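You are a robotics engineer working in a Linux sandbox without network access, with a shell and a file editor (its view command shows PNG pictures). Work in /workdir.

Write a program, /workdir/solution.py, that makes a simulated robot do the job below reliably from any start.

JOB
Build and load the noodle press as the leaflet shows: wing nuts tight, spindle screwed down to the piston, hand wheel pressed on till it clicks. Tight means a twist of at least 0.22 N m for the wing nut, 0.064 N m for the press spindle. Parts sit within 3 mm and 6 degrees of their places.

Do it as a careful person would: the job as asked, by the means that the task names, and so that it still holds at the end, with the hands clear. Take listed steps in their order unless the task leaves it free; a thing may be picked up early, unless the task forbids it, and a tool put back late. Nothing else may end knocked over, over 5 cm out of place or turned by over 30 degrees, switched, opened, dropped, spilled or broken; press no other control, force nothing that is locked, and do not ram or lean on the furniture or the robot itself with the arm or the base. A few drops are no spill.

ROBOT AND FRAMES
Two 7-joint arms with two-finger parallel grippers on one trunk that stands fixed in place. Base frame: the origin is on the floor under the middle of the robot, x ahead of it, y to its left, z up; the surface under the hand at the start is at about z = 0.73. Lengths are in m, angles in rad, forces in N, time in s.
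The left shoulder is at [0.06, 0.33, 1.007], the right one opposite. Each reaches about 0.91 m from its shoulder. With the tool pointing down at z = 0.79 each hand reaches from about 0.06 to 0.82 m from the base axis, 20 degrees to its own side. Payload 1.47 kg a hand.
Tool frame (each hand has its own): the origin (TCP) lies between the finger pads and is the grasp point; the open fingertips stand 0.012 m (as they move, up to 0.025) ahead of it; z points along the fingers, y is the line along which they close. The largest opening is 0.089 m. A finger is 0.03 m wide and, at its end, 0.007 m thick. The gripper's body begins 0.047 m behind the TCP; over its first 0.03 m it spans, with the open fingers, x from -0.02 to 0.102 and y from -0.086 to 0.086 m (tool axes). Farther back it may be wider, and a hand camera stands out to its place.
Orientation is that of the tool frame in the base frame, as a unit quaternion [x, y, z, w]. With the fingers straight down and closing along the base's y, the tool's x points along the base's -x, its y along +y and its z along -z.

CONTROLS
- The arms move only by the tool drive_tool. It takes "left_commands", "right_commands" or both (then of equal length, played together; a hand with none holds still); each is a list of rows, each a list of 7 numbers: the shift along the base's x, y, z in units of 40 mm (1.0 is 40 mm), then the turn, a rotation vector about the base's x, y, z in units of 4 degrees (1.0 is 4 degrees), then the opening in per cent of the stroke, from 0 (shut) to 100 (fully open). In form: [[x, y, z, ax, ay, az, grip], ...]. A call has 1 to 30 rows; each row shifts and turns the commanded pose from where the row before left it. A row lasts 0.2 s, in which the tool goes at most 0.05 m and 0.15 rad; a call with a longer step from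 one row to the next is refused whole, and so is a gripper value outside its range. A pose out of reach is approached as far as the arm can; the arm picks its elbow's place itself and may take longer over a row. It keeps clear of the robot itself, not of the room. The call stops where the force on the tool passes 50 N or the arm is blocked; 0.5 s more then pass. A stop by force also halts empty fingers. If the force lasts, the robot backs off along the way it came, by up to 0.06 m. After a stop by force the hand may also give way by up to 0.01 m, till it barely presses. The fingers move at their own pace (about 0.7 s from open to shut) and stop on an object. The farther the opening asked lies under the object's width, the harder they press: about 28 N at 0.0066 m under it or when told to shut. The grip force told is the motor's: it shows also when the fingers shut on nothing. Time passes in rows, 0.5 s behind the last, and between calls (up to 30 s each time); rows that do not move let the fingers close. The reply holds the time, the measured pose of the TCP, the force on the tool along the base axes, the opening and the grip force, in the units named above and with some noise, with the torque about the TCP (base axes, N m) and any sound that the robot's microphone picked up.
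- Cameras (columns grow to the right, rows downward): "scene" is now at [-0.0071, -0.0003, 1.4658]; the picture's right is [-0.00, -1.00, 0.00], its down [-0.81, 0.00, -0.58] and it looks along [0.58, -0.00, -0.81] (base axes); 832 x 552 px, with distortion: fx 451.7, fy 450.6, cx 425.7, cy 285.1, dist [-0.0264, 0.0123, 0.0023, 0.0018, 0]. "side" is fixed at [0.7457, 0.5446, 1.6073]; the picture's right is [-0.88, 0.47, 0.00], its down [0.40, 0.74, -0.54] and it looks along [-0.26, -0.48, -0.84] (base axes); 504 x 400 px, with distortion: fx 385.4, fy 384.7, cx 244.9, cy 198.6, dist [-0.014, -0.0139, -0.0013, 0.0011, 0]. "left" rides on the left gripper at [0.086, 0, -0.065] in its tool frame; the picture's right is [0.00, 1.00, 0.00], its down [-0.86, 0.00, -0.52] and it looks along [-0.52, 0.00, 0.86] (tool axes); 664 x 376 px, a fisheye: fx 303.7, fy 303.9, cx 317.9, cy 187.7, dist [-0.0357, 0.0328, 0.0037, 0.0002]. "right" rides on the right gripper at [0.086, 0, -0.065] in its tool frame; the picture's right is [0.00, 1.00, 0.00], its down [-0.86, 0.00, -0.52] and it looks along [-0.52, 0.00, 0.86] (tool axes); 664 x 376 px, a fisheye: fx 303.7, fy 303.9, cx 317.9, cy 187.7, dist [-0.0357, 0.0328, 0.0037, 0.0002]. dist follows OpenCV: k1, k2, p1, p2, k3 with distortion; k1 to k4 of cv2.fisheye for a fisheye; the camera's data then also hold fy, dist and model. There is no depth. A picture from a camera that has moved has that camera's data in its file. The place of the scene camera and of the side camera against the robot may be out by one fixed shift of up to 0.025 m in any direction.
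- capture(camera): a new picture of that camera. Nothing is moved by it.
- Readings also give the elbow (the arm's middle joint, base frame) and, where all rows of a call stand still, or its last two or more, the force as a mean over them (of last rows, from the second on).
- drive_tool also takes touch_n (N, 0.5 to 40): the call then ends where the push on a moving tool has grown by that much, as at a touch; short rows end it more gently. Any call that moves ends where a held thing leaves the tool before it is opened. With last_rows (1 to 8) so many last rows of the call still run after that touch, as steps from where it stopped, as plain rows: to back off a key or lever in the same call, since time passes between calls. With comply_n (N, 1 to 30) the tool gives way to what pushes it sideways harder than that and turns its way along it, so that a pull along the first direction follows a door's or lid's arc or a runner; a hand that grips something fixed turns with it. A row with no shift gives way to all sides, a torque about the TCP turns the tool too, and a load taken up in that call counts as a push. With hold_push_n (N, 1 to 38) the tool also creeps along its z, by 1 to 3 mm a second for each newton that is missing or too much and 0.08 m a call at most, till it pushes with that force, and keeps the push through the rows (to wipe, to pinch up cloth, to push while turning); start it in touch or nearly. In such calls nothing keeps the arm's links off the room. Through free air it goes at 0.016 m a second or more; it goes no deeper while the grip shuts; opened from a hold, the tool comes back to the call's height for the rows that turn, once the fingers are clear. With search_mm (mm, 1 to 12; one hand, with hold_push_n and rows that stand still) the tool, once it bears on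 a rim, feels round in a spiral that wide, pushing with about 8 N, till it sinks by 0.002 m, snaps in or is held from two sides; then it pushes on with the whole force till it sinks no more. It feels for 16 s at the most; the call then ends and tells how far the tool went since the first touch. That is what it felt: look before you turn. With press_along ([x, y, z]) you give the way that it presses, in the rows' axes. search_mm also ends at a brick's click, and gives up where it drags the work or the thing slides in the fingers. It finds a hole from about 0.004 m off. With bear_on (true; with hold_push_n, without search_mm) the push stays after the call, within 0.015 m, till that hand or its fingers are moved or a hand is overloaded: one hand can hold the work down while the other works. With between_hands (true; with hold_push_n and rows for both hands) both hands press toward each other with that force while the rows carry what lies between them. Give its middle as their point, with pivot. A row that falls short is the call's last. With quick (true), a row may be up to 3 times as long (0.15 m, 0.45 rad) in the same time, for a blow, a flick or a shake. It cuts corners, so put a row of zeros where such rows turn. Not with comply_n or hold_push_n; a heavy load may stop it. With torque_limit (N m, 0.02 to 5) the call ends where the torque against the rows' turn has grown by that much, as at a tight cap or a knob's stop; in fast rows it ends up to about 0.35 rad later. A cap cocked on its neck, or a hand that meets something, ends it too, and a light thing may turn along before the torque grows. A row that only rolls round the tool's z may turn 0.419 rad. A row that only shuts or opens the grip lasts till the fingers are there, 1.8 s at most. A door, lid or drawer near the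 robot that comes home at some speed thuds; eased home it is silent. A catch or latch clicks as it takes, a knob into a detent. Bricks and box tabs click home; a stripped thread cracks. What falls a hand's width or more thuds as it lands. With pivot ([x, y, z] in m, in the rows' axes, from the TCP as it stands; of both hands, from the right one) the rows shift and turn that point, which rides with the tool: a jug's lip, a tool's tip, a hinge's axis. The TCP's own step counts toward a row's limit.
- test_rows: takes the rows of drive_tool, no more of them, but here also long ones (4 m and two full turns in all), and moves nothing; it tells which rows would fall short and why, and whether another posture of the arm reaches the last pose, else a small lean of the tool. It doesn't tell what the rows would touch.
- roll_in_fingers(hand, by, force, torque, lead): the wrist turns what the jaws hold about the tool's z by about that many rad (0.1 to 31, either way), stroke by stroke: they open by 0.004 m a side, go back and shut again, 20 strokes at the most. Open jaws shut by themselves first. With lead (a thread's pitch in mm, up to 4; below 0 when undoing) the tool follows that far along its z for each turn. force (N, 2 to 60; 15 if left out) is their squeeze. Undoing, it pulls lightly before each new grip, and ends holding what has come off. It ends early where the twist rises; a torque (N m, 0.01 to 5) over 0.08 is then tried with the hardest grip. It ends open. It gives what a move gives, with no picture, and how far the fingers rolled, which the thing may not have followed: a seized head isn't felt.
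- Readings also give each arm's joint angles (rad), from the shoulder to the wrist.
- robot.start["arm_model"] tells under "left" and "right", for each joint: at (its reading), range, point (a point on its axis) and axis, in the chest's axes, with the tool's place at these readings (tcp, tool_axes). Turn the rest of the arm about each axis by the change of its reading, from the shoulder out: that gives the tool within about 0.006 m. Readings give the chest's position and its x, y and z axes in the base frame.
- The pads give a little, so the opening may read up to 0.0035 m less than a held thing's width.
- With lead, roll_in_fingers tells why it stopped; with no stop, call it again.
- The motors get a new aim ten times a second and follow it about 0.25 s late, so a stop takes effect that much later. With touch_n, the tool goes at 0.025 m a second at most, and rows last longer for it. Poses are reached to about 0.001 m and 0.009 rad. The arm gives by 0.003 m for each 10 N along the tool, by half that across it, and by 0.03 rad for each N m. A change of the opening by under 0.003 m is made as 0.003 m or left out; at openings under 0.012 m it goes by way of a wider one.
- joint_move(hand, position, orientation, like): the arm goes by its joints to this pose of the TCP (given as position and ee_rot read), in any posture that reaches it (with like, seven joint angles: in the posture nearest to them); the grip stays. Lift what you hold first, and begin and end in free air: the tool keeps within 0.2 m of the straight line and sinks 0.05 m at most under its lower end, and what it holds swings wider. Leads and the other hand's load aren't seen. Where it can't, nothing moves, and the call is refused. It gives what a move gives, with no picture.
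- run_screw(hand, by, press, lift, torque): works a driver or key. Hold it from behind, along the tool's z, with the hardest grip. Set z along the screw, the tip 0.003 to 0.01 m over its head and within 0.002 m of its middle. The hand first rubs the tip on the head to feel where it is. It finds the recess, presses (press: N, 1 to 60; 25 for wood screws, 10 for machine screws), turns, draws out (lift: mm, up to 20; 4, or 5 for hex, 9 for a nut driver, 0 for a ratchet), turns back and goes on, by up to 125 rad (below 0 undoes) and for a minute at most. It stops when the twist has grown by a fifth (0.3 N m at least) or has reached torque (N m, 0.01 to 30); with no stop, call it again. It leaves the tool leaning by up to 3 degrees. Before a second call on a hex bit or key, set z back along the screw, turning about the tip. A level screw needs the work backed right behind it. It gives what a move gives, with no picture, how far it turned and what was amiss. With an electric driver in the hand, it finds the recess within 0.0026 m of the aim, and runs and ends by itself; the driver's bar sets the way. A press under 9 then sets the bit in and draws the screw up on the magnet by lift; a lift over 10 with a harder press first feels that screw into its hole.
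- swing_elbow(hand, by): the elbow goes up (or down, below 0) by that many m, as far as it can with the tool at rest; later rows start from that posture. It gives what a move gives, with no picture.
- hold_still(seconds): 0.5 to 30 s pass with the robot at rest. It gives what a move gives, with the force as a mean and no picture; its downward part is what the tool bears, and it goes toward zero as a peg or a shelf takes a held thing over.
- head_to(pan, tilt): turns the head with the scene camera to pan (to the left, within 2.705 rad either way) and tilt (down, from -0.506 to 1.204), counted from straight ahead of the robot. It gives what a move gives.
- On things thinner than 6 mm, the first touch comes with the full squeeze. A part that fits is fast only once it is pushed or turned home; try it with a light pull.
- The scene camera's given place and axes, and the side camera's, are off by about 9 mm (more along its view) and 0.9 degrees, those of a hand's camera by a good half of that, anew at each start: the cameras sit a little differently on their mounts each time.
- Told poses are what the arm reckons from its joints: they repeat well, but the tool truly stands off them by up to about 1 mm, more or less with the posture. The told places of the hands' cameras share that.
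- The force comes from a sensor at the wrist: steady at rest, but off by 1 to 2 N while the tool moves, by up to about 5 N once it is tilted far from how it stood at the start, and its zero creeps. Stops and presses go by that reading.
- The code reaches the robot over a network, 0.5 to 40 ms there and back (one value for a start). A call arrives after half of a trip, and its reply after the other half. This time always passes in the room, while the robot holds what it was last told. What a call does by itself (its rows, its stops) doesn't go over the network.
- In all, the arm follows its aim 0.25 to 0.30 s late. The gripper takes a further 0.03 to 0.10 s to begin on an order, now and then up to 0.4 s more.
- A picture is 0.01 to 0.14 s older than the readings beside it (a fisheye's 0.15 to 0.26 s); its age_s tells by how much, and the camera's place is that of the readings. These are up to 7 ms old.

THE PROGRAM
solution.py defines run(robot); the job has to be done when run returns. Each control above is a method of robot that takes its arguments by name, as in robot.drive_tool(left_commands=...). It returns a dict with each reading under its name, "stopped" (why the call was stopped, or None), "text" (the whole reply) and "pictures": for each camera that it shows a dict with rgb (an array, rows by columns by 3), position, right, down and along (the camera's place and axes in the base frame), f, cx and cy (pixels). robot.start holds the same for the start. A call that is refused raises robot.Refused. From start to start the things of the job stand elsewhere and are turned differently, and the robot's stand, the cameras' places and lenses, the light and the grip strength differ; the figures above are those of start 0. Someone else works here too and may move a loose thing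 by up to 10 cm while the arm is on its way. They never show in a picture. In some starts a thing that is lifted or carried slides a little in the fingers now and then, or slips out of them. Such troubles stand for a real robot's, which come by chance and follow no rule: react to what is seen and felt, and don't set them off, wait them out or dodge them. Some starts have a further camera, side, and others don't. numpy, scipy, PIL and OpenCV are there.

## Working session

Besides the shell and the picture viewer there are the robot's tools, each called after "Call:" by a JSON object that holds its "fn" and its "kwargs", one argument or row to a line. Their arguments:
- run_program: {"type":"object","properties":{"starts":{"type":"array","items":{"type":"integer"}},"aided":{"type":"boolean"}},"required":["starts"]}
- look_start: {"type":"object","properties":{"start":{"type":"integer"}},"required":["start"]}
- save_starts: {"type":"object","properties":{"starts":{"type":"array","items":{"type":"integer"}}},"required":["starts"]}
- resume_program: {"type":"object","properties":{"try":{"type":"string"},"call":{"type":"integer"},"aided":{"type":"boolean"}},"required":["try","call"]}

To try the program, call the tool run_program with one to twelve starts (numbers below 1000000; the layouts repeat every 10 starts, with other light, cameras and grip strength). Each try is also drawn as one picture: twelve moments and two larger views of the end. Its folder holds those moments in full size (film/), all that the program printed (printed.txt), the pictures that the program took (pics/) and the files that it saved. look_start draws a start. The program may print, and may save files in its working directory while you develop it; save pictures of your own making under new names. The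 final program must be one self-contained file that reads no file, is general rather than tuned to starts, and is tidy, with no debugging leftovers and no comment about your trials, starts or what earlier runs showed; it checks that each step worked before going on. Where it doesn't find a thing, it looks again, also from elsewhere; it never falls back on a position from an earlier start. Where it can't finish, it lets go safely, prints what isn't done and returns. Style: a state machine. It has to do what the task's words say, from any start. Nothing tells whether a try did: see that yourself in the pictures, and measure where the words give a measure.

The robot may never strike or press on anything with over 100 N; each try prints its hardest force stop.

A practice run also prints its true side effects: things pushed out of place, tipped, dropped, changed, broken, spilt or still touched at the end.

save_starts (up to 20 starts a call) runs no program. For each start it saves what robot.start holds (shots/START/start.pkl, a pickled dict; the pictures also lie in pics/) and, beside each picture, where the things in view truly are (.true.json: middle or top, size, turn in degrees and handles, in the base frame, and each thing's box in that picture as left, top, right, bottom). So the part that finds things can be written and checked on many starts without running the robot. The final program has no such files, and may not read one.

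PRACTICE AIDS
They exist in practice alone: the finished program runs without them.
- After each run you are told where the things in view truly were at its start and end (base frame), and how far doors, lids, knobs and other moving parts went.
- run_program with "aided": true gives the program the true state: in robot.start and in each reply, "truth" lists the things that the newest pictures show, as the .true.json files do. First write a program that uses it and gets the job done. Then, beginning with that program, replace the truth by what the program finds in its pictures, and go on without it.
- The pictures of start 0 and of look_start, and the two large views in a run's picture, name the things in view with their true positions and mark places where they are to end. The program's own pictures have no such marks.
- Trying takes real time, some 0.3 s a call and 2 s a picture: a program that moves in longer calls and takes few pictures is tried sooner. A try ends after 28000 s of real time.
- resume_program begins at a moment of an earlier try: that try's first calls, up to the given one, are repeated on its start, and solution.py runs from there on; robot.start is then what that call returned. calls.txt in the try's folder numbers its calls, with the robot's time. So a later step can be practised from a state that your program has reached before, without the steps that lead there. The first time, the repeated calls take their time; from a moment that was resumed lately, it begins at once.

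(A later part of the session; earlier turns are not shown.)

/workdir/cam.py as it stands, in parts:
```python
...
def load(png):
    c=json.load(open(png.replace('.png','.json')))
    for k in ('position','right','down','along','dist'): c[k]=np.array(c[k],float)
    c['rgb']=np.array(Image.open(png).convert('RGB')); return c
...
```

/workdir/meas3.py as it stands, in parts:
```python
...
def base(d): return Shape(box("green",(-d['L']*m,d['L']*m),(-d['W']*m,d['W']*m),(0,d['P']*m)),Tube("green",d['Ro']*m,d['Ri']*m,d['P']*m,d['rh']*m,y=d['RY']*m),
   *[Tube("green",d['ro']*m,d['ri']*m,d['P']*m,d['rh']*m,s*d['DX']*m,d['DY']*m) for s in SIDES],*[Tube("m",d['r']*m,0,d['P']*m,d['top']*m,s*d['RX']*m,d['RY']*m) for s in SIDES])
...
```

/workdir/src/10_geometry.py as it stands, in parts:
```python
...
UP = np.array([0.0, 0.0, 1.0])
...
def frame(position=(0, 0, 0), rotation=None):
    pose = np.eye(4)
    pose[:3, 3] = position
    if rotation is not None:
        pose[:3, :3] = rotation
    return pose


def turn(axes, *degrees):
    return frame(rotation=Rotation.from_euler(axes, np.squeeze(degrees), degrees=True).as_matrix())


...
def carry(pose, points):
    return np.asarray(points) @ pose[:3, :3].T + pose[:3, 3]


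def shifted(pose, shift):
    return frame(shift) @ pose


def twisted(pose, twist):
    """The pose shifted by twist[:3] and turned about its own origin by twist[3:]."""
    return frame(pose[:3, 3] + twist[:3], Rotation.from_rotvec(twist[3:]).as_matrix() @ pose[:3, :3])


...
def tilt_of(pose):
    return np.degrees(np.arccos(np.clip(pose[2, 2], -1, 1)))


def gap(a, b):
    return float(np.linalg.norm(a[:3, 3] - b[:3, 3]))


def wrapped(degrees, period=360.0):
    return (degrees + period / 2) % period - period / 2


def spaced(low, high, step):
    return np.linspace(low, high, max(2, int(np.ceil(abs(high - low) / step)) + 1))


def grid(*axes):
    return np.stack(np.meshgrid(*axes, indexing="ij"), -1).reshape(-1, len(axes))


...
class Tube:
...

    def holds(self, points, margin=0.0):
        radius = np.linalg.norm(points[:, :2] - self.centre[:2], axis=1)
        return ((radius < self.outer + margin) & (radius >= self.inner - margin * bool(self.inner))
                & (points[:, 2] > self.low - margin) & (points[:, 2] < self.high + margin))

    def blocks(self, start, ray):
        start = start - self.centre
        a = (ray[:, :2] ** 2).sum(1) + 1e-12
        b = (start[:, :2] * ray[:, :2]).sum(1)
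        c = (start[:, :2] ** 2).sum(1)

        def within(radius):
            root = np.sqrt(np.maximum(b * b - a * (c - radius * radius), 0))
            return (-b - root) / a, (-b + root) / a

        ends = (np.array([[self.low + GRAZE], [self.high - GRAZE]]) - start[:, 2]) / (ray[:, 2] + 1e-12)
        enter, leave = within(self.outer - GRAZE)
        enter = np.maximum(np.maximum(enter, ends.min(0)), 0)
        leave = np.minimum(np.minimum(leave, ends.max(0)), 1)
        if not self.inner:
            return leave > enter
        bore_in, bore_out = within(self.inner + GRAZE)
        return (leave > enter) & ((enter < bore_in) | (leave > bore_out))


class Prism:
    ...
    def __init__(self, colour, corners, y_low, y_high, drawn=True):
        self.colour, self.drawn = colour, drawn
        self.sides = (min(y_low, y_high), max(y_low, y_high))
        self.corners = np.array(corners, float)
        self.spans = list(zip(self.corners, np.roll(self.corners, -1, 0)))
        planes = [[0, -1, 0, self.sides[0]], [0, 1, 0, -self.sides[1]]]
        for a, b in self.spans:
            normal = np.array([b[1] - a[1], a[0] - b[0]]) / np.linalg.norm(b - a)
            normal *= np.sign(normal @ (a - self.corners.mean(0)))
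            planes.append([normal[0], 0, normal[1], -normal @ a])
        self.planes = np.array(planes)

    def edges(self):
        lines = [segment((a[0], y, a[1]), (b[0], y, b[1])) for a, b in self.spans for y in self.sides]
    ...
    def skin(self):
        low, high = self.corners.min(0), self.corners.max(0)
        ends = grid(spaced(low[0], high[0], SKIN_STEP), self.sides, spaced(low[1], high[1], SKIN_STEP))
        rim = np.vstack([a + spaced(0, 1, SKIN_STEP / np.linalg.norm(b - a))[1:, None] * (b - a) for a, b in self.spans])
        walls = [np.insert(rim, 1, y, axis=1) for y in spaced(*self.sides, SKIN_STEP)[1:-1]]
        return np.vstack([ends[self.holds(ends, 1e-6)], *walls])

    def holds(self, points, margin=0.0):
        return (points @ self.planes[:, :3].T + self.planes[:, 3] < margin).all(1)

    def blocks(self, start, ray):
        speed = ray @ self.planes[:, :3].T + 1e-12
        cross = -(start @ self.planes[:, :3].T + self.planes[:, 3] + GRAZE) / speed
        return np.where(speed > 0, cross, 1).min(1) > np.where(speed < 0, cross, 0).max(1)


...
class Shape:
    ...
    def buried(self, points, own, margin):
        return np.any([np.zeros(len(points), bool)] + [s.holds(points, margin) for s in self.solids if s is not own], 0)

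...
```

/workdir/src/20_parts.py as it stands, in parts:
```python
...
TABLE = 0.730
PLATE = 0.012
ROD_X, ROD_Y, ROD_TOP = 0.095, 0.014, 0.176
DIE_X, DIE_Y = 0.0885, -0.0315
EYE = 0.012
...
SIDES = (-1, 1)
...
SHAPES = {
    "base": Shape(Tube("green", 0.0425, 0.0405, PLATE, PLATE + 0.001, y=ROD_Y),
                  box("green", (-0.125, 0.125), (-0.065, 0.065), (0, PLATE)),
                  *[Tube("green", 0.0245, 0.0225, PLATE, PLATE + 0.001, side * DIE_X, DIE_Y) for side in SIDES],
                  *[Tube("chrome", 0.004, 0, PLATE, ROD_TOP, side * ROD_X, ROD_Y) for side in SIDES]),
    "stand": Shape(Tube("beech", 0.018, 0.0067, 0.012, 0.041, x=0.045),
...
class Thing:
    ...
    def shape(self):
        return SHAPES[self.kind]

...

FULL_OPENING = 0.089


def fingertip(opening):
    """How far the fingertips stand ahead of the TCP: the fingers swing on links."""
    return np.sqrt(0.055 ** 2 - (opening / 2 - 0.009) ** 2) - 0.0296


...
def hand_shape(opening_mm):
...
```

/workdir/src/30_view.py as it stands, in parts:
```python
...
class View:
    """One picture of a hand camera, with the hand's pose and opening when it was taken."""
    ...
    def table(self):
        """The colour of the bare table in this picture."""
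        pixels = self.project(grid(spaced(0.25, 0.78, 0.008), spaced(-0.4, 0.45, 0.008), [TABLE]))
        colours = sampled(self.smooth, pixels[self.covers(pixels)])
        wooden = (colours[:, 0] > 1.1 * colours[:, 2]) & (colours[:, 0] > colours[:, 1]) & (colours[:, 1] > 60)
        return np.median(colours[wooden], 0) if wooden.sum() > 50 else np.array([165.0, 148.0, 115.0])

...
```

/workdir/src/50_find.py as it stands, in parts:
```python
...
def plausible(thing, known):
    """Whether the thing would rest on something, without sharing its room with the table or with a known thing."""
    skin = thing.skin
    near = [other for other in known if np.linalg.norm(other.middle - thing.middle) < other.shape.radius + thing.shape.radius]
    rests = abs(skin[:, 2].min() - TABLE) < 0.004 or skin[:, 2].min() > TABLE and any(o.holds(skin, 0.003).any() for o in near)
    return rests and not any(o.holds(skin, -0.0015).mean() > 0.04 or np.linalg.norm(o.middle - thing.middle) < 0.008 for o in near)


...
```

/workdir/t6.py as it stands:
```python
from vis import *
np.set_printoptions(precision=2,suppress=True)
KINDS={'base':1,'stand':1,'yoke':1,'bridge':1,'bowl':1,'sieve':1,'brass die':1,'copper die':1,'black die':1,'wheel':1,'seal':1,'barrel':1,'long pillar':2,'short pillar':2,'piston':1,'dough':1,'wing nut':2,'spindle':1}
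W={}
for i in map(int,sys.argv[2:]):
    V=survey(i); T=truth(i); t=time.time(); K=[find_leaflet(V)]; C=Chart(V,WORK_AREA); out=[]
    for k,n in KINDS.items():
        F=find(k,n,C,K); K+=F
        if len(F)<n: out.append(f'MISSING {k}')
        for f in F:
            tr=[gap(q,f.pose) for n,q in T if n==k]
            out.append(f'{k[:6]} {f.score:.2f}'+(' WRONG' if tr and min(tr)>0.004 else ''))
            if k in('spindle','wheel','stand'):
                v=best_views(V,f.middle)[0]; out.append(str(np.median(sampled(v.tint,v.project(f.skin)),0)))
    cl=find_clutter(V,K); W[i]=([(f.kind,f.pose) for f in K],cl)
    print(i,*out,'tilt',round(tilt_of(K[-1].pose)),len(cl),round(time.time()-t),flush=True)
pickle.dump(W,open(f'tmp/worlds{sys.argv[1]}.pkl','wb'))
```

View /workdir/tmp/a.png

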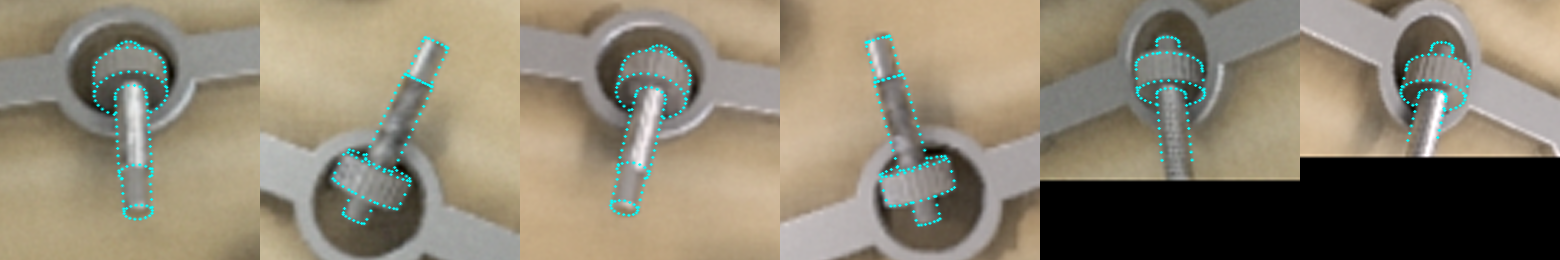

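```bash
cd /workdir
cat > src/60_arm.py <<'EOF'
# ---------------------------------------------------------------- the arms

ARM_SPAN = 0.640
WRIST_RANGE = np.radians(155)


class Trouble(Exception):
    """Something did not go as planned; the job takes stock and tries again."""


def pointing(position, heading, lean=0.0, roll=0.0):
    """A tool pose: the camera toward the heading, the gripper leaning toward the camera and rolled sideways."""
    return frame(position) @ turn("ZYX", heading, lean, 180 + roll)


def line(start, goal, step, turn_step=0.12):
    """The poses along the shortest way from the start to the goal, the start left out."""
    twist = np.r_[goal[:3, 3] - start[:3, 3], Rotation.from_matrix(goal[:3, :3] @ start[:3, :3].T).as_rotvec()]
    count = int(max(np.linalg.norm(twist[:3]) / step, np.linalg.norm(twist[3:]) / turn_step)) + 1
    return [twisted(start, twist * (k + 1) / count) for k in range(count)]


class Arm:
    def __init__(self, robot, name, side):
        self.robot, self.name, self.side = robot, name, side
        self.shoulder = np.array([0.06, 0.33 * side, 1.007])
        self.mount = np.eye(4)
        self.opening = FULL_OPENING
        self.read(robot.start)
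        self.aim = self.pose

    def read(self, reply):
        self.reply = reply
        self.pose = frame(reply[f"{self.name}_position"], Rotation.from_quat(reply[f"{self.name}_ee_rot"]).as_matrix())
        self.width = reply[f"{self.name}_width"]
        self.squeeze = reply[f"{self.name}_finger_force"]
        self.force = np.array(reply.get(f"{self.name}_mean force", reply[f"{self.name}_contact_force"]))
        self.torque = np.array(reply[f"{self.name}_torque"])
        self.last_joint = reply[f"{self.name}_joint angles"][6]

    def wrist(self, tools):
        """Where the wrist's middle stands for these tool poses: it sits off the tool's axis, toward the shoulder."""
        along = tools[..., :3, 2]
        flange = tools[..., :3, 3] - 0.247 * along
        inward = self.shoulder - flange
        inward = inward - (inward * along).sum(-1, keepdims=True) * along
        return flange + 0.076 * inward / np.linalg.norm(inward, axis=-1, keepdims=True)

    def stretch(self, tools):
        return np.linalg.norm(self.wrist(tools) - self.shoulder, axis=-1)

    def bearing(self, tools):
        away = tools[..., :3, 3] - 0.247 * tools[..., :3, 2] - self.shoulder
        return np.arctan2(away[..., 1], away[..., 0])

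    def posture(self, tools):
        """Tool poses as position, swing away from straight down and roll of the wrist."""
        along = tools[..., :3, 2]
        axis = np.cross(-UP, along)
        sine = np.linalg.norm(axis, axis=-1, keepdims=True) + 1e-12
        swing = axis / sine * np.arctan2(sine, -along[..., 2:])
        level = Rotation.from_rotvec(-swing).apply(np.array(tools[..., :3, 0]))
        roll = wrapped(np.arctan2(level[..., 1], level[..., 0]) - self.bearing(tools), 2 * np.pi)
        return np.concatenate([tools[..., :3, 3], swing, roll[..., None]], -1)

    def tool_in(self, posture):
        swung = frame(posture[:3], Rotation.from_rotvec(posture[3:6]).as_matrix())
        return swung @ pointing((0, 0, 0), np.degrees(posture[6] + self.bearing(swung @ turn("x", 180))))

    def drawn_in(self, tool):
        """The pose, brought toward the shoulder as far as it takes to be in reach."""
        away = (self.wrist(tool) - self.shoulder) * (1, 1, 0)
        return shifted(tool, -1.1 * max(self.stretch(tool) - ARM_SPAN, 0) * away / np.linalg.norm(away))

    def sweep(self, start, goal):
        """The poses from the start to the goal on a way that never winds the wrist past its end."""
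        first, last = self.posture(start), self.posture(goal)
        if gap(start, self.aim) < 0.3 and np.trace(start[:3, :3].T @ self.aim[:3, :3]) > 2.99:
            first[6] = self.side * self.last_joint + wrapped(first[6] - self.side * self.last_joint, 2 * np.pi)
        change = last - first
        turning = np.linalg.norm(change[3:6]) + abs(change[6] + self.bearing(goal) - self.bearing(start))
        count = int(max(np.linalg.norm(change[:3]) / 0.035, turning / 0.125)) + 1
        return [self.drawn_in(self.tool_in(first + change * k / count)) for k in range(1, count)] + [goal]

    def rows(self, poses):
        steps = zip([self.aim, *poses], poses)
        grip = float(np.clip(100 * self.opening / FULL_OPENING, 0, 100))
        return [[*((b[:3, 3] - a[:3, 3]) / 0.04).tolist(),
                 *(Rotation.from_matrix(b[:3, :3] @ a[:3, :3].T).as_rotvec(degrees=True) / 4).tolist(), grip] for a, b in steps]

    def can_follow(self, poses):
        few = [poses[k] for k in np.unique(np.linspace(0, len(poses) - 1, 30).round().astype(int))]
        try:
            reply = self.robot.test_rows(**{f"{self.name}_commands": self.rows(few)})
        except self.robot.Refused:
            return True
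        return "fall short" not in reply["text"]

    def drive(self, poses, **options):
        """Goes through the poses, a row for each; tells why the arm stopped on the way, if it did."""
        for first in range(0, len(poses), 30):
            batch = poses[first:first + 30]
            self.read(self.robot.drive_tool(**{f"{self.name}_commands": self.rows(batch)}, **options))
            self.aim = batch[-1]
            if self.reply["stopped"] or gap(self.aim, self.pose) > 0.012:
                self.aim = self.pose
                return self.reply["stopped"] or "the arm fell short"
        return None

    def follow(self, poses):
        """Goes through the poses in free air and comes to rest."""
        dense = [pose for a, b in zip([self.aim, *poses], poses) for pose in line(a, b, 0.045, 0.14)]
        stopped = self.drive(dense + poses[-1:] * 3)
        if stopped:
            raise Trouble(stopped)
        self.aim = line(self.aim, self.pose, np.inf, np.inf)[0] if gap(self.aim, self.pose) > 0.003 else self.eased()

    def eased(self):
        """The aim, moved part of the way to the reading: the joints' coarse steps average out, a lasting offset does not."""
        turn_off = Rotation.from_matrix(self.pose[:3, :3] @ self.aim[:3, :3].T).as_rotvec()
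        return twisted(self.aim, 0.35 * np.r_[self.pose[:3, 3] - self.aim[:3, 3], turn_off])

    def move(self, goal, step=0.015):
        self.follow(line(self.aim, goal, step, 0.08))

    def feel(self, goal, step, push=3.5):
        """Goes toward the goal until the tool touches something; tells whether it did."""
        stopped = self.drive(line(self.aim, goal, step, 0.03) + [goal], touch_n=push)
        if stopped and "force on the tool" not in stopped:
            raise Trouble(stopped)
        return bool(stopped)

    def set_opening(self, opening):
        self.opening = min(opening, FULL_OPENING)
        self.drive([self.aim] * 3)

    def look(self):
        picture = self.robot.capture(camera=self.name)["pictures"][self.name]
        return View(picture, self.pose, self.width, self.mount)


EOF
cat > src/70_plan.py <<'EOF'
# ---------------------------------------------------------------- grasps

@dataclass(frozen=True)
class Patch:
    """Where the pads may press on a part: a rectangle across the closing line, in the part's frame turned by the yaw."""
    width: float
    zs: tuple
    xs: tuple = (0.0, 0.0)
    y: float = 0.0
    yaw: float = 0.0
    roll: float = 0.0
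    cost: float = 0.0


@dataclass(frozen=True, eq=False)
class Grasp:
    pose: np.ndarray
    width: float
    cost: float


def bar_patches(nearest, rolls):
    return [Patch(0.021, (0, EYE), (x - 0.014, x + 0.014), roll=roll, cost=5 * abs(x) + abs(roll) / 25)
            for middle in (nearest, 0.063) for x in (-middle, middle) for roll in rolls]


DIE_PATCHES = [Patch(0.052, (0.012, 0.024))]
PATCHES = {
    "bowl": [Patch(0.006, (0.014, 0.029), y=side * 0.0405, roll=-side * 12) for side in SIDES],
    "sieve": [Patch(0.059, (0.005, 0.038))],
    "short pillar": [Patch(0.0246, (0.015, 0.050))],
    "long pillar": [Patch(0.0246, (0.030, 0.070))],
    "yoke": bar_patches(0.047, (0, -15, 15)),
    "bridge": bar_patches(0.034, (0, -12, 12, -22, 22)),
    "brass die": DIE_PATCHES,
    "copper die": DIE_PATCHES,
    "black die": DIE_PATCHES,
    "seal": [Patch(0.040, (-0.001, 0.009))],
    "barrel": [Patch(0.040, (0.015, 0.050))],
    "dough": [Patch(0.032, (0.025, 0.046))],
    "piston": [Patch(0.033, (0.004, 0.024))],
    "wing nut": [Patch(0.018, (0.001, 0.010)), *[Patch(0.041, (0.009, 0.021), yaw=yaw, cost=0.5) for yaw in (75, 90, 105)]],
    "spindle": [Patch(0.028, (0.052, 0.064))],
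    "wheel": [Patch(0.058, (0.001, 0.013))],
}


@functools.cache
def grasps(kind):
    """All the ways to hold a part, the surest first. The more of a patch the pads cover, the surer the hold."""
    found = []
    for patch in PATCHES[kind]:
        spots = np.insert(grid(spaced(*patch.xs, 0.002), spaced(*patch.zs, 0.001)), 1, patch.y, axis=1)
        leans = np.arange(-112.5, 113, 7.5) if SHAPES[kind].round else np.arange(-52.5, 53, 7.5)
        for lean, aside, height in itertools.product(leans, (0, -0.007, 0.007), np.arange(*patch.zs, 0.003)):
            deeper = 0.008 * (abs(lean) > 55)
            tips = pointing((np.mean(patch.xs), patch.y, height), 0, lean, patch.roll) @ frame((aside, 0, deeper))
            local = carry(np.linalg.inv(tips), spots)
            covered = spots[(np.abs(local[:, 0]) < 0.0145) & (local[:, 2] < 1e-4) & (local[:, 2] > -0.03)]
            extent = np.ptp(covered[:, 2]) if len(covered) else 0
            if extent > 0.0065:
                pose = turn("z", patch.yaw) @ tips @ frame((0, 0, -fingertip(patch.width)))
                found.append(Grasp(pose, patch.width, patch.cost + 3 * np.exp(-extent / 0.008) + 25 * abs(aside)))
    return sorted(found, key=lambda grasp: grasp.cost)


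def alike_poses(kind, pose):
    """The poses in which the part looks the same as in this one."""
    if not SHAPES[kind].round:
        return np.array([pose, pose @ turn("z", 180)])
    if tilt_of(pose) > 5:
        pose = pose @ turn("z", np.degrees(np.arctan2(pose[2, 1], pose[2, 0])))
    return np.array([pose @ turn("z", yaw) for yaw in range(0, 360, 15)])


# ---------------------------------------------------------------- room to move

ROOMY = 0.025
HOVER = 0.07
GROUND = 0.0012


class Obstacles:
    """Points on everything that the hand must keep clear of."""

    def __init__(self, points):
        self.points = points
        self.tall = points[points[:, 2] > TABLE + 0.1][::3]

    def around(self, place, radius=0.27):
        nearby = Obstacles(self.points[np.abs(self.points - place).max(1) < radius])
        nearby.tall = self.tall
        return nearby

    def distances(self, shape, pose):
        """How far each solid of the shape, standing at the pose, is at least from the nearest point."""
        local = (self.points - pose[:3, 3]) @ pose[:3, :3]
        local = local[((local > shape.low - ROOMY) & (local < shape.high + ROOMY)).all(1)]
        return np.array([solid.distance(local).min(initial=ROOMY) for solid in shape.solids])

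    def clearance(self, arm, tool, opening):
        """The room around the fingers, and that around the rest of the hand and the forearm."""
        hand = hand_shape(round(1000 * opening))
        distances = self.distances(hand, tool)
        wrist = arm.wrist(tool)
        joints = np.array([carry(tool, (0, 0, -0.2)), carry(tool, (0, 0, -0.26)),
                           *(wrist + share * (arm.shoulder - wrist) for share in (0, 0.1, 0.2, 0.3, 0.4))])
        forearm = np.sqrt(((self.tall[:, None] - joints) ** 2).sum(2).min(initial=1)) - 0.06
        return distances[FINGERS].min(), min(np.delete(distances, FINGERS).min(), forearm)


def ground_clearance(tool, opening):
    """How high the fingers and the rest of the hand stand over the table."""
    lowest = [carry(tool, solid.vertices)[:, 2].min() - TABLE for solid in hand_shape(round(1000 * opening)).solids]
    return min(lowest[k] for k in FINGERS), np.delete(lowest, FINGERS).min()


def tightness(fingers, body):
    """The cost of so little room around the hand."""
    if fingers < 0.001 or body < 0.004:
        return np.inf
    return 0.6 * max(1 - fingers / 0.005, 0) ** 2 + 2.5 * max(1 - body / 0.02, 0) ** 2


def strain(arm, tools):
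    """The cost of these tool poses for the arm."""
    postures, stretch = arm.posture(tools), arm.stretch(tools)
    swing, roll = np.degrees(np.linalg.norm(postures[:, 3:6], axis=1)), np.abs(postures[:, 6])
    outward = ((tools[:, :3, 3] - arm.shoulder) * tools[:, :3, 2])[:, :2].sum(1)
    cost = (0.4 * (swing / 45) ** 2 + 1.5 * np.maximum(1 - (ARM_SPAN - stretch) / 0.03, 0) ** 2
            + 0.2 * (roll / WRIST_RANGE) ** 4 + 2 * np.maximum(-outward, 0) + 2 * np.maximum(0.35 - stretch, 0))
    return np.where((stretch < ARM_SPAN) & (stretch > 0.22) & (roll < WRIST_RANGE) & (swing < 80), cost, np.inf)


@dataclass
class Stance:
    """How the hand takes or leaves a part: the part's pose, how wide the fingers stand and how far the part is let fall."""
    cost: float
    part: np.ndarray = None
    opening: float = 0.0
    drop: float = 0.0


@dataclass
class Plan:
    arm: Arm
    thing: Thing
    grasp: Grasp
    take: Stance
    leave: Stance
    seat: "Seat"

    @property
    def cost(self):
        return self.grasp.cost + self.take.cost + self.leave.cost


@dataclass
class Seat:
    """Where a part is to go: the poses it may have there, the height at which it first meets what receives it,
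    and how far it may be let slide down the rest of the way."""
    poses: np.ndarray
    mouth: float
    slide: float = 0.0
    upright_hand: bool = False


def backed_off(tool, distance):
    return tool @ frame((0, 0, -distance))


class Planner:
    """Chooses the arm and the grasp with which one thing is taken from where it is and left at a seat."""

    def __init__(self, thing, others, clutter):
        self.thing = thing
        self.others = Obstacles(np.vstack([other.skin for other in others]))
        self.near = self.others.around(thing.middle)
        self.itself = Obstacles(thing.skin)
        self.clutter = Obstacles(clutter).around(thing.middle)
        self.poses = alike_poses(thing.kind, thing.pose)
        self.taking = functools.cache(self.taking)

    def room_to_take(self, arm, tool, width, opening):
        rooms = []
        for pose, gape in ((tool, opening), (tool, width), *[(backed_off(tool, d), opening) for d in (0.02, 0.045, HOVER)]):
            rooms.append(self.near.clearance(arm, pose, gape))
            if gape == opening:
                rooms.append(np.add(self.itself.clearance(arm, pose, gape), (0.001, 0.008)))
            if tightness(*np.min(rooms, 0)) == np.inf:
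                return np.inf
        unknown = min(self.clutter.clearance(arm, tool, opening))
        return tightness(*np.min(rooms, 0)) + 2 * np.clip(1 - unknown / 0.008, 0, 1)

    def taking(self, arm, grasp):
        tools = self.poses @ grasp.pose
        costs, best = strain(arm, tools), Stance(np.inf)
        for k in np.argsort(costs):
            if costs[k] >= best.cost:
                break
            fingers, body = ground_clearance(tools[k], grasp.width)
            for spare in (0.022, 0.012) if fingers > GROUND and body > 0.008 else ():
                opening = min(grasp.width + spare, FULL_OPENING)
                cost = costs[k] + 30 * (0.022 - spare) + self.room_to_take(arm, tools[k], grasp.width, opening)
                best = min(best, Stance(cost, self.poses[k], opening), key=lambda stance: stance.cost)
        return best

    def room_to_leave(self, near, arm, tool, opening, rise):
        rooms = []
        for pose in (tool, *[shifted(tool, h * UP) for h in spaced(0, rise, 0.025)[1:]], *[backed_off(tool, d) for d in (0.02, 0.05)]):
            rooms.append(near.clearance(arm, pose, opening))
            if tightness(*np.min(rooms, 0)) == np.inf:
                return np.inf
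        return tightness(*np.min(rooms, 0))

    def leaving(self, arm, grasp, seat, near, budget):
        tools, best = seat.poses @ grasp.pose, Stance(budget)
        rise = seat.mouth - seat.poses[0, 2, 3] + 0.03
        costs = np.maximum(strain(arm, tools), strain(arm, frame(rise * UP) @ tools))
        opening = min(grasp.width + 0.009, FULL_OPENING)
        for k in np.argsort(costs):
            for drop in [0.0] + [d for d in DROPS if d <= seat.slide]:
                tool, cost = shifted(tools[k], drop * UP), costs[k] + 30 * drop
                if cost >= best.cost:
                    break
                fingers, body = ground_clearance(tool, grasp.width)
                if fingers > GROUND and body > 0.008 and tightness(*near.clearance(arm, tool, grasp.width)) < np.inf:
                    cost += self.room_to_leave(near, arm, tool, opening, rise - drop)
                    best = min(best, Stance(cost, seat.poses[k], opening, drop), key=lambda stance: stance.cost)
        return best

    def plan(self, arms, seat, shunned=(), limit=9.0):
        """The cheapest plan, or None. Shunned are arms with tool poses that have failed."""
        near, best = self.others.around(seat.poses[0, :3, 3] + 0.05 * UP), None
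        usable = [grasp for grasp in grasps(self.thing.kind) if not seat.upright_hand or grasp.pose[2, 2] < -0.999
                  and np.linalg.norm(grasp.pose[:2, 3]) < 0.001]
        options = [(grasp.cost + strain(arm, self.poses @ grasp.pose).min() + leaving, leaving, arm, grasp)
                   for arm in arms for grasp in usable for leaving in [strain(arm, seat.poses @ grasp.pose).min()]]
        for least, leaving, arm, grasp in sorted(options, key=lambda option: option[0]):
            if least >= limit:
                break
            take = self.taking(arm, grasp)
            if grasp.cost + take.cost + leaving >= limit or (arm, grasp) in shunned:
                continue
            leave = self.leaving(arm, grasp, seat, near, limit - grasp.cost - take.cost)
            if leave.part is not None:
                best = Plan(arm, self.thing, grasp, take, leave, seat)
                limit = best.cost - 0.1
        return best


DROPS = (0.003, 0.006, 0.010, 0.014, 0.018, 0.022, 0.026, 0.030, 0.035, 0.040, 0.050, 0.060)


def route(arm, start, goal, obstacles, opening, load=None):
    """The lowest way from one tool pose to another that leaves room around the hand and its load (shape, pose in hand)."""
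    def room(tool):
        near = obstacles.around(tool[:3, 3])
        carried = [near.distances(load[0], tool @ load[1]).min()] if load else []
        return min(*near.clearance(arm, tool, opening), ground_clearance(tool, opening)[0], *carried)

    wanted, best = min(0.02, room(start) - 0.002, room(goal) - 0.002), (-np.inf, None)
    for height in (0.0, 0.84, 0.88, 0.92, 0.96, 1.0, 1.04, 1.08):
        ends = [arm.drawn_in(shifted(pose, (height - pose[2, 3]) * UP)) if height > pose[2, 3] else pose for pose in (start, goal)]
        poses = line(start, ends[0], 0.03) + ends[:1] + arm.sweep(*ends) + ends[1:] + line(ends[1], goal, 0.03)
        least = np.inf
        for pose in (pose for a, b in zip([start, *poses], poses) for pose in line(a, b, 0.02, 0.1)):
            least = min(least, room(pose))
            if least <= best[0]:
                break
        if least >= wanted:
            return poses
        best = max(best, (least, poses), key=lambda option: option[0])
    if best[0] < min(wanted, 0.004):
        raise Trouble("there is no free way for the hand")
    return best[1]


EOF
python3 - <<'EOF'
s=open('/workdir/src/10_geometry.py').read()
a=s.index('    def holds(self, points, margin=0.0):\n        radius'); b=s.index('    def blocks(',a)
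s=s[:a]+'''    def distance(self, points):
        """How far the points are at least outside the solid; below zero inside it."""
        radius = np.linalg.norm(points[:, :2] - self.centre[:2], axis=1)
        bore = self.inner - radius if self.inner else radius - self.outer
        return np.max([radius - self.outer, bore, self.low - points[:, 2], points[:, 2] - self.high], 0)

'''+s[b:]
s=s.replace('''    def holds(self, points, margin=0.0):
        return (points @ self.planes[:, :3].T + self.planes[:, 3] < margin).all(1)
''','''    def distance(self, points):
        return (self.planes[:, :3] @ points.T + self.planes[:, 3:]).max(0)
''')
s=s.replace("ends[self.holds(ends, 1e-6)]","ends[self.distance(ends) < 1e-6]").replace("[s.holds(points, margin) for s in","[s.distance(points) < margin for s in")
s=s.replace('''        self.planes = np.array(planes)
''','''        self.planes = np.array(planes)
        self.vertices = np.array([(x, y, z) for x, z in corners for y in self.sides])
''')
open('/workdir/src/10_geometry.py','w').write(s)
s=open('/workdir/src/20_parts.py').read()
s=s.replace('FULL_OPENING = 0.089\n','FULL_OPENING = 0.089\nFINGERS = [4, 5, 8, 9]\n')
open('/workdir/src/20_parts.py','w').write(s)
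EOF
cat > src/80_steps.py <<'EOF'
# ---------------------------------------------------------------- the leaflet's steps

@dataclass(eq=False)
class Step:
    """One part to put in place. The place and the heights are in the base's frame."""
    kind: str
    x: float
    y: float
    z: float
    mouth: float
    slide: float = 0.0
    receiver: str = "base"
    thing: Thing = None


YOKE_Z = PLATE + 0.050
DIE_TOP = YOKE_Z + 0.024
BARREL_Z = YOKE_Z + 0.018
BARREL_TOP = BARREL_Z + 0.050
PISTON_Z = YOKE_Z + 0.003 + 0.048
BRIDGE_Z = YOKE_Z + EYE + 0.070


def leaflet_steps():
    def in_middle(kind, z, mouth, slide=0.0, receiver="base"):
        return [Step(kind, 0, ROD_Y, z, mouth, slide, receiver)]

    def on_rods(kind, z, slide=0.0):
        return [Step(kind, side * ROD_X, ROD_Y, z, ROD_TOP, slide) for side in SIDES]

    return [*in_middle("bowl", PLATE, PLATE + 0.004),
            Step("copper die", -DIE_X, DIE_Y, PLATE, PLATE + 0.004),
            Step("black die", DIE_X, DIE_Y, PLATE, PLATE + 0.004),
            *in_middle("sieve", PLATE + 0.003, PLATE + 0.006),
            *on_rods("short pillar", PLATE, 0.06),
            *in_middle("yoke", YOKE_Z, ROD_TOP, 0.01),
            *in_middle("brass die", YOKE_Z, YOKE_Z + EYE, 0.003, "yoke"),
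            *in_middle("seal", BARREL_Z - 0.004, DIE_TOP, 0.014, "brass die"),
            *in_middle("barrel", BARREL_Z, DIE_TOP, 0.0, "brass die"),
            *in_middle("dough", YOKE_Z + 0.003, BARREL_TOP, 0.04, "barrel"),
            *in_middle("piston", PISTON_Z, BARREL_TOP, 0.01, "barrel"),
            *on_rods("long pillar", YOKE_Z + EYE, 0.02),
            *in_middle("bridge", BRIDGE_Z, ROD_TOP),
            *on_rods("wing nut", BRIDGE_Z + EYE),
            *in_middle("spindle", PISTON_Z + 0.024, BRIDGE_Z + 0.020, 0.0, "bridge"),
            *in_middle("wheel", PISTON_Z + 0.024 + 0.064, PISTON_Z + 0.024 + 0.075, 0.0, "spindle")]


EOF
cat > t9.py <<'EOF'
from vis import *
W=pickle.load(open('tmp/worlds.pkl','rb'))
class R: start=pickle.load(open('shots/0/start.pkl','rb'))
arms=[Arm(R,'left',1),Arm(R,'right',-1)]
def desc(arm,t):
    p=arm.posture(t); return f"sw{np.degrees(np.linalg.norm(p[3:6])):.0f} r{np.degrees(p[6]):.0f} s{arm.stretch(t):.3f}"
for i in map(int,sys.argv[1:]):
    K=[Thing(k,p) for k,p in W[i][0]]; cl=W[i][1]; base=[t for t in K if t.kind=='base'][0]; done=[]; print('layout',i)
    for st in leaflet_steps():
        t0=time.time(); th=[t for t in K if t.kind==st.kind and t not in done][0]
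        goal=base.pose@frame((st.x,st.y,st.z))
        poses=alike_poses(st.kind,goal) if st.kind!='wing nut' else alike_poses('piston',goal)
        seat=Seat(poses,TABLE+st.mouth,st.slide,st.kind=='wing nut')
        p=Planner(th,[t for t in K if t is not th],cl).plan(arms,seat)
        if p:
            g=p.grasp.pose; tip=carry(g,(0,0,fingertip(p.grasp.width)))
            print(f" {st.kind:13s}{p.arm.name[0]} cost {p.cost:.1f} ({p.grasp.cost:.1f} {p.take.cost:.1f} {p.leave.cost:.1f}) lean {np.degrees(np.arctan2(-g[0,2],-g[2,2])):.0f} tip {(tip*1e3).round()} drop {p.leave.drop} | {desc(p.arm,p.take.part@g)} | {desc(p.arm,p.leave.part@g)} {time.time()-t0:.1f}s")
        else: print(' ',st.kind,'NONE',th.middle.round(3),f'{time.time()-t0:.1f}s')
        th.pose=goal; done.append(th)
EOF
export OMP_NUM_THREADS=1 OPENBLAS_NUM_THREADS=1; python3 t6.py a 0 1 2 3 4 > tmp/a.txt & python3 t6.py b 5 6 7 8 9 > tmp/b.txt; wait; grep -c MISS tmp/a.txt tmp/b.txt; python3 -c "
import pickle
pickle.dump({**pickle.load(open('tmp/worldsa.pkl','rb')),**pickle.load(open('tmp/worldsb.pkl','rb'))},open('tmp/worlds.pkl','wb'))"; timeout 300 python3 t9.py 0
```

```text
tmp/a.txt:0
tmp/b.txt:0
layout 0
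 bowl         l cost 0.6 (0.5 0.0 0.1) lean -0 tip [  0. -40.  14.] drop 0.0 | sw12 r-19 s0.427 | sw12 r17 s0.433 0.4s
 copper die   r cost 0.9 (0.7 0.0 0.2) lean -15 tip [ 0.  0. 12.] drop 0.0 | sw15 r-18 s0.350 | sw15 r-1 s0.308 0.4s
 black die    r cost 0.8 (0.7 0.0 0.1) lean -15 tip [ 0.  0. 12.] drop 0.0 | sw15 r-3 s0.422 | sw15 r-4 s0.445 0.5s
 sieve        l cost 0.9 (0.7 0.0 0.2) lean -0 tip [ 0.  0. 26.] drop 0.0 | sw0 r2 s0.419 | sw0 r6 s0.413 11.5s
 short pillar l cost 1.3 (0.2 0.3 0.8) lean 38 tip [ 0.  0. 27.] drop 0.006 | sw37 r-117 s0.549 | sw37 r68 s0.376 78.4s
  short pillar NONE [0.428 0.248 0.755] 70.0s
 yoke         r cost 1.4 (1.2 0.1 0.1) lean -0 tip [47.  0.  3.] drop 0.0 | sw0 r-111 s0.594 | sw0 r-40 s0.509 1.0s
 brass die    r cost 0.9 (0.7 0.1 0.1) lean -0 tip [ 0.  0. 12.] drop 0.003 | sw0 r1 s0.278 | sw0 r2 s0.474 0.3s
 seal         r cost 1.3 (0.9 0.0 0.4) lean -0 tip [ 0.  0. -1.] drop 0.014 | sw0 r6 s0.588 | sw0 r2 s0.475 1.9s
 barrel       l cost 0.1 (0.1 0.0 0.0) lean -0 tip [ 0.  0. 21.] drop 0.0 | sw0 r1 s0.501 | sw0 r6 s0.423 0.5s
 dough        l cost 3.7 (0.3 1.0 2.4) lean -60 tip [ 7. -0. 39.] drop 0.04 | sw60 r-46 s0.624 | sw60 r-63 s0.276 26.5s
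 piston       l cost 0.9 (0.5 0.0 0.3) lean -0 tip [ 0.  0. 10.] drop 0.01 | sw0 r-5 s0.593 | sw0 r6 s0.429 2.9s
 long pillar  r cost 0.4 (0.1 0.0 0.3) lean -0 tip [ 0.  0. 45.] drop 0.0 | sw0 r2 s0.518 | sw0 r10 s0.420 27.7s
 long pillar  r cost 0.4 (0.1 0.0 0.3) lean -0 tip [ 0.  0. 45.] drop 0.0 | sw0 r2 s0.611 | sw0 r-7 s0.555 31.7s
 bridge       l cost 4.4 (2.1 2.0 0.3) lean -38 tip [-28.   0.  13.] drop 0.0 | sw39 r-72 s0.604 | sw39 r64 s0.336 1.8s
 wing nut     r cost 1.2 (1.2 0.0 0.0) lean -0 tip [0. 0. 9.] drop 0.0 | sw0 r30 s0.391 | sw0 r-5 s0.435 0.1s
  wing nut NONE [ 0.834 -0.309  0.741] 0.0s
 spindle      r cost 1.9 (0.7 0.3 0.9) lean -68 tip [ 7. -0. 49.] drop 0.0 | sw13 r-15 s0.542 | sw67 r73 s0.348 0.2s
 wheel        l cost 1.0 (1.0 0.0 0.0) lean -0 tip [0. 0. 4.] drop 0.0 | sw0 r-0 s0.488 | sw0 r6 s0.457 0.2s
```

```bash
cd /workdir && python3 - <<'EOF'
s=open('/workdir/src/50_find.py').read()
s=s.replace('''    return rests and not any(o.holds(skin, -0.0015).mean() > 0.04 or np.linalg.norm(o.middle - thing.middle) < 0.008 for o in near)
''','''    return rests and not any(o.holds(skin, -0.0015).mean() > 0.04 or o.holds(skin, 0.001).mean() > 0.4 for o in near)
''')
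open('/workdir/src/50_find.py','w').write(s)
s=open('/workdir/src/70_plan.py').read()
a=s.index('class Obstacles:'); b=s.index('def tightness(')
s=s[:a]+'''class Obstacles:
    """Points on everything that the hand must keep clear of."""

    def __init__(self, points):
        self.points = points

    def around(self, place, radius=0.25):
        return Obstacles(self.points[(np.abs(self.points - place).max(1) < radius) | (self.points[:, 2] > TABLE + 0.15)])

    @functools.cached_property
    def sparse(self):
        cells = np.floor(self.points / 0.012).astype(int) @ (1, 1000, 1000000)
        return Obstacles(self.points[np.unique(cells, return_index=True)[1]])

    def distances(self, shape, poses, most=ROOMY):
        """For each pose of the shape and each of its solids: how far it is at least from the nearest point."""
        local = (self.points - poses[:, None, :3, 3]) @ poses[:, :3, :3]
        close = np.ones(local.shape[:2], bool)
        for axis in range(3):
            close &= (local[..., axis] > shape.low[axis] - most) & (local[..., axis] < shape.high[axis] + most)
        least, local, counts = np.full((len(poses), len(shape.solids)), most), local[close], close.sum(1)
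        if len(local):
            distances = np.column_stack([solid.distance(local) for solid in shape.solids])
            least[counts > 0] = np.minimum.reduceat(distances, (np.cumsum(counts) - counts)[counts > 0]).clip(max=most)
        return least

    def room(self, tools, opening, most=ROOMY):
        """For each tool pose: the room around the fingers, and that around the rest of the hand."""
        distances = self.distances(hand_shape(round(1000 * opening)), tools, most)
        return np.column_stack([distances[:, FINGERS].min(1), np.delete(distances, FINGERS, 1).min(1)])

    def passable(self, tools, opening):
        """A quick test that rules out the tool poses in which the hand is plainly in the way."""
        rooms = np.minimum(self.sparse.room(tools, opening, 0.005), ground_room(tools, opening) - (GROUND, 0.004))
        return (rooms > (0, 0.004)).all(1)

    def forearm_room(self, arm, tool):
        wrist, tall = arm.wrist(tool), self.sparse.points[self.sparse.points[:, 2] > TABLE + 0.06]
        joints = np.array([carry(tool, (0, 0, -0.2)), carry(tool, (0, 0, -0.26)),
                           *(wrist + share * (arm.shoulder - wrist) for share in (0, 0.1, 0.2, 0.3, 0.4))])
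        return min(np.sqrt(((tall[:, None] - joints) ** 2).sum(2).min(initial=1)), joints[:, 2].min() - TABLE) - 0.06


def ground_room(tools, opening):
    """For each tool pose: how high the fingers and the rest of the hand stand over the table."""
    vertices = [solid.vertices for solid in hand_shape(round(1000 * opening)).solids]
    lowest = np.column_stack([(tools[:, 2, :3] @ corners.T).min(1) for corners in vertices]) + tools[:, 2, 3:] - TABLE
    return np.column_stack([lowest[:, FINGERS].min(1), np.delete(lowest, FINGERS, 1).min(1)])


'''+s[b:]
a=s.index('class Planner:'); b=s.index('DROPS = ')
s=s[:a]+'''class Planner:
    """Chooses the arm and the grasp with which one thing is taken from where it is and left at a seat."""

    def __init__(self, thing, others, clutter):
        self.thing = thing
        self.others = Obstacles(np.vstack([other.skin for other in others]))
        self.near = self.others.around(thing.middle)
        self.itself = Obstacles(thing.skin)
        self.clutter = Obstacles(clutter).around(thing.middle)
        self.poses = alike_poses(thing.kind, thing.pose)
        self.taking = functools.cache(self.taking)

    def cost_to_take(self, arm, tool, width, opening):
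        way = np.array([backed_off(tool, distance) for distance in (0, 0.02, 0.045, HOVER)])
        fingers, body = np.vstack([self.near.room(way, opening), self.near.room(way[:1], width),
                                   self.itself.room(way, opening) + (0.001, 0.008)]).min(0)
        unknown = self.clutter.room(way[:1], opening).min()
        return tightness(fingers, min(body, self.near.forearm_room(arm, tool))) + 2 * np.clip(1 - unknown / 0.008, 0, 1)

    def taking(self, arm, grasp):
        tools = self.poses @ grasp.pose
        costs, best = strain(arm, tools), Stance(np.inf)
        order = np.argsort(costs)[:np.isfinite(costs).sum()]
        for k in order[self.near.passable(tools[order], grasp.width)]:
            for spare in (0.022, 0.012):
                cost, opening = costs[k] + 30 * (0.022 - spare), min(grasp.width + spare, FULL_OPENING)
                if cost < best.cost - 0.05:
                    cost += self.cost_to_take(arm, tools[k], grasp.width, opening)
                    best = min(best, Stance(cost, self.poses[k], opening), key=lambda stance: stance.cost)
        return best

    @staticmethod
    def cost_to_leave(near, arm, tool, opening, rise):
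        way = [shifted(tool, height * UP) for height in spaced(0, rise, 0.025)] + [backed_off(tool, d) for d in (0.02, 0.05)]
        fingers, body = near.room(np.array(way), opening).min(0)
        return tightness(fingers, min(body, near.forearm_room(arm, tool)))

    def leaving(self, arm, grasp, seat, near, budget):
        tools, best = seat.poses @ grasp.pose, Stance(budget)
        rise = seat.mouth - seat.poses[0, 2, 3] + 0.03
        costs = np.maximum(strain(arm, tools), strain(arm, frame(rise * UP) @ tools))
        opening = min(grasp.width + 0.009, FULL_OPENING)
        drops = np.array([drop for drop in DROPS if drop <= seat.slide])
        order = np.argsort(costs)[:(costs < budget).sum()]
        for k in order[near.passable(frame(drops[-1] * UP) @ tools[order], opening)][:8]:
            raised = np.array([shifted(tools[k], drop * UP) for drop in drops])
            clear = near.passable(raised, opening) if costs[k] < best.cost - 0.05 else []
            for drop, tool in list(zip(drops[clear], raised[clear]))[:3]:
                cost = costs[k] + 30 * drop
                if cost < best.cost - 0.05:
                    cost += self.cost_to_leave(near, arm, tool, opening, rise - drop)
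                    best = min(best, Stance(cost, seat.poses[k], opening, drop), key=lambda stance: stance.cost)
        return best

    def plan(self, arms, seat, shunned=(), limit=7.0):
        """The cheapest plan under the limit, or None. Shunned are the pairs of an arm and a grasp that have failed."""
        near, best = self.others.around(seat.poses[0, :3, 3] + 0.05 * UP), None
        usable = [grasp for grasp in grasps(self.thing.kind) if grasp.coaxial or not seat.upright_hand]
        held = np.array([grasp.pose for grasp in usable])
        options = []
        for arm in arms:
            taking, leaving = (strain(arm, (poses @ held[:, None]).reshape(-1, 4, 4)).reshape(len(held), -1).min(1)
                               for poses in (self.poses, seat.poses))
            options += [(grasp.cost + a + b, b, arm, grasp) for grasp, a, b in zip(usable, taking, leaving)]
        for least, leaving, arm, grasp in sorted(options, key=lambda option: option[0]):
            if least >= limit:
                break
            take = self.taking(arm, grasp)
            if grasp.cost + take.cost + leaving >= limit or (arm, grasp) in shunned:
                continue
            leave = self.leaving(arm, grasp, seat, near, limit - grasp.cost - take.cost)
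            if leave.part is not None:
                best = Plan(arm, self.thing, grasp, take, leave, seat)
                limit = 0.9 * best.cost - 0.1
        return best


'''+s[b:]
s=s.replace('DROPS = (0.003,','DROPS = (0.0, 0.003,')
s=s.replace('''    width: float
    cost: float

''','''    width: float
    cost: float

    @property
    def coaxial(self):
        return self.pose[2, 2] < -0.999 and np.linalg.norm(self.pose[:2, 3]) < 0.001

''',1)
a=s.index('def route(')
s=s[:a]+'''def route(arm, start, goal, obstacles, opening, load=None):
    """The lowest way from one tool pose to another that leaves room around the hand and its load (shape, pose in hand)."""
    def room(tools):
        tools = np.array(tools)
        carried = obstacles.sparse.distances(load[0], tools @ load[1]).min() if load else ROOMY
        return min(obstacles.sparse.room(tools, opening).min(), ground_room(tools, opening).min(), carried,
                   *(obstacles.forearm_room(arm, tool) for tool in tools))

    wanted, best = min(0.022, room([start, goal]) - 0.002), (-np.inf, None)
    for height in (0.0, 0.84, 0.88, 0.92, 0.96, 1.0, 1.04, 1.08):
        ends = [arm.drawn_in(shifted(pose, (height - pose[2, 3]) * UP)) if height > pose[2, 3] else pose for pose in (start, goal)]
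        poses = line(start, ends[0], 0.03) + ends[:1] + arm.sweep(*ends) + ends[1:] + line(ends[1], goal, 0.03)
        least = room([pose for a, b in zip([start, *poses], poses) for pose in line(a, b, 0.02, 0.1)])
        if least >= wanted:
            return poses
        best = max(best, (least, poses), key=lambda option: option[0])
    if best[0] < min(wanted, 0.006):
        raise Trouble("there is no free way for the hand")
    return best[1]


'''
s=s.replace('Patch(0.018, (0.001, 0.010))','Patch(0.018, (0.0015, 0.010))').replace('(0.058, (0.001, 0.013))','(0.058, (0.002, 0.013))').replace('Patch(0.021, (0, EYE)','Patch(0.021, (0.002, EYE)').replace('Patch(0.052, (0.012, 0.024))','Patch(0.052, (0.0135, 0.024))')
s=s.replace('''            if extent > 0.0065:''','''            if extent > 0.0055:''')
open('/workdir/src/70_plan.py','w').write(s)
EOF
export OMP_NUM_THREADS=1 OPENBLAS_NUM_THREADS=1; python3 t6.py a 0 1 2 3 4 > tmp/a.txt & python3 t6.py b 5 6 7 8 9 > tmp/b.txt; wait; grep -c -e MISS -e WRONG tmp/a.txt tmp/b.txt; python3 -c "
import pickle
pickle.dump({**pickle.load(open('tmp/worldsa.pkl','rb')),**pickle.load(open('tmp/worldsb.pkl','rb'))},open('tmp/worlds.pkl','wb'))"; timeout 300 python3 t9.py 0
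```

```text
tmp/a.txt:0
tmp/b.txt:0
layout 0
 bowl         l cost 0.6 (0.5 0.0 0.1) lean -0 tip [  0. -40.  14.] drop 0.0 | sw12 r-19 s0.427 | sw12 r17 s0.433 0.1s
 copper die   r cost 1.2 (0.8 0.0 0.4) lean -7 tip [ 0.  0. 13.] drop 0.0 | sw7 r-0 s0.379 | sw7 r15 s0.341 0.1s
 black die    r cost 0.9 (0.8 0.0 0.1) lean -15 tip [ 0.  0. 14.] drop 0.0 | sw15 r-3 s0.422 | sw15 r-4 s0.445 0.1s
 sieve        l cost 0.9 (0.7 0.0 0.2) lean -0 tip [ 0.  0. 26.] drop 0.0 | sw0 r2 s0.419 | sw0 r6 s0.413 1.7s
 short pillar l cost 1.5 (0.1 0.2 1.3) lean -30 tip [ 0.  0. 18.] drop 0.018 | sw30 r8 s0.512 | sw30 r-109 s0.364 9.0s
 short pillar l cost 1.1 (0.2 0.3 0.6) lean 38 tip [ 0.  0. 18.] drop 0.0 | sw37 r82 s0.578 | sw37 r74 s0.514 13.7s
 yoke         r cost 1.3 (1.1 0.1 0.2) lean -0 tip [47.  0.  2.] drop 0.0 | sw0 r-111 s0.594 | sw0 r-40 s0.509 0.2s
 brass die    l cost 1.1 (0.8 0.1 0.2) lean -15 tip [ 0.  0. 14.] drop 0.003 | sw15 r2 s0.612 | sw15 r8 s0.348 0.1s
 seal         r cost 1.3 (0.9 0.0 0.4) lean -0 tip [ 0.  0. -1.] drop 0.014 | sw0 r6 s0.588 | sw0 r2 s0.475 0.2s
 barrel       l cost 0.1 (0.1 0.0 0.0) lean -0 tip [ 0.  0. 21.] drop 0.0 | sw0 r1 s0.501 | sw0 r6 s0.423 0.1s
 dough        l cost 4.1 (0.7 1.3 2.2) lean -45 tip [ 0.  0. 34.] drop 0.04 | sw45 r-25 s0.617 | sw45 r55 s0.284 9.9s
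 piston       l cost 0.6 (0.2 0.0 0.4) lean -0 tip [0. 0. 4.] drop 0.0 | sw0 r-5 s0.593 | sw0 r36 s0.427 0.3s
 long pillar  r cost 0.5 (0.1 0.0 0.5) lean -0 tip [ 0.  0. 39.] drop 0.003 | sw0 r2 s0.518 | sw0 r-5 s0.419 3.5s
 long pillar  r cost 0.5 (0.1 0.0 0.5) lean -0 tip [ 0.  0. 39.] drop 0.003 | sw0 r2 s0.610 | sw0 r-7 s0.554 3.4s
 bridge       r cost 3.5 (2.1 1.3 0.1) lean -22 tip [-34.   0.  11.] drop 0.0 | sw25 r73 s0.603 | sw25 r-61 s0.443 0.7s
 wing nut     l cost 1.3 (1.0 0.0 0.3) lean -0 tip [0. 0. 2.] drop 0.0 | sw0 r24 s0.583 | sw0 r-1 s0.372 0.1s
  wing nut NONE [ 0.834 -0.309  0.741] 0.0s
 spindle      r cost 1.9 (0.7 0.3 0.9) lean -68 tip [ 7. -0. 49.] drop 0.0 | sw13 r-15 s0.542 | sw67 r73 s0.348 0.0s
 wheel        l cost 0.8 (0.8 0.0 0.0) lean -0 tip [0. 0. 2.] drop 0.0 | sw0 r-0 s0.488 | sw0 r6 s0.456 0.0s
```

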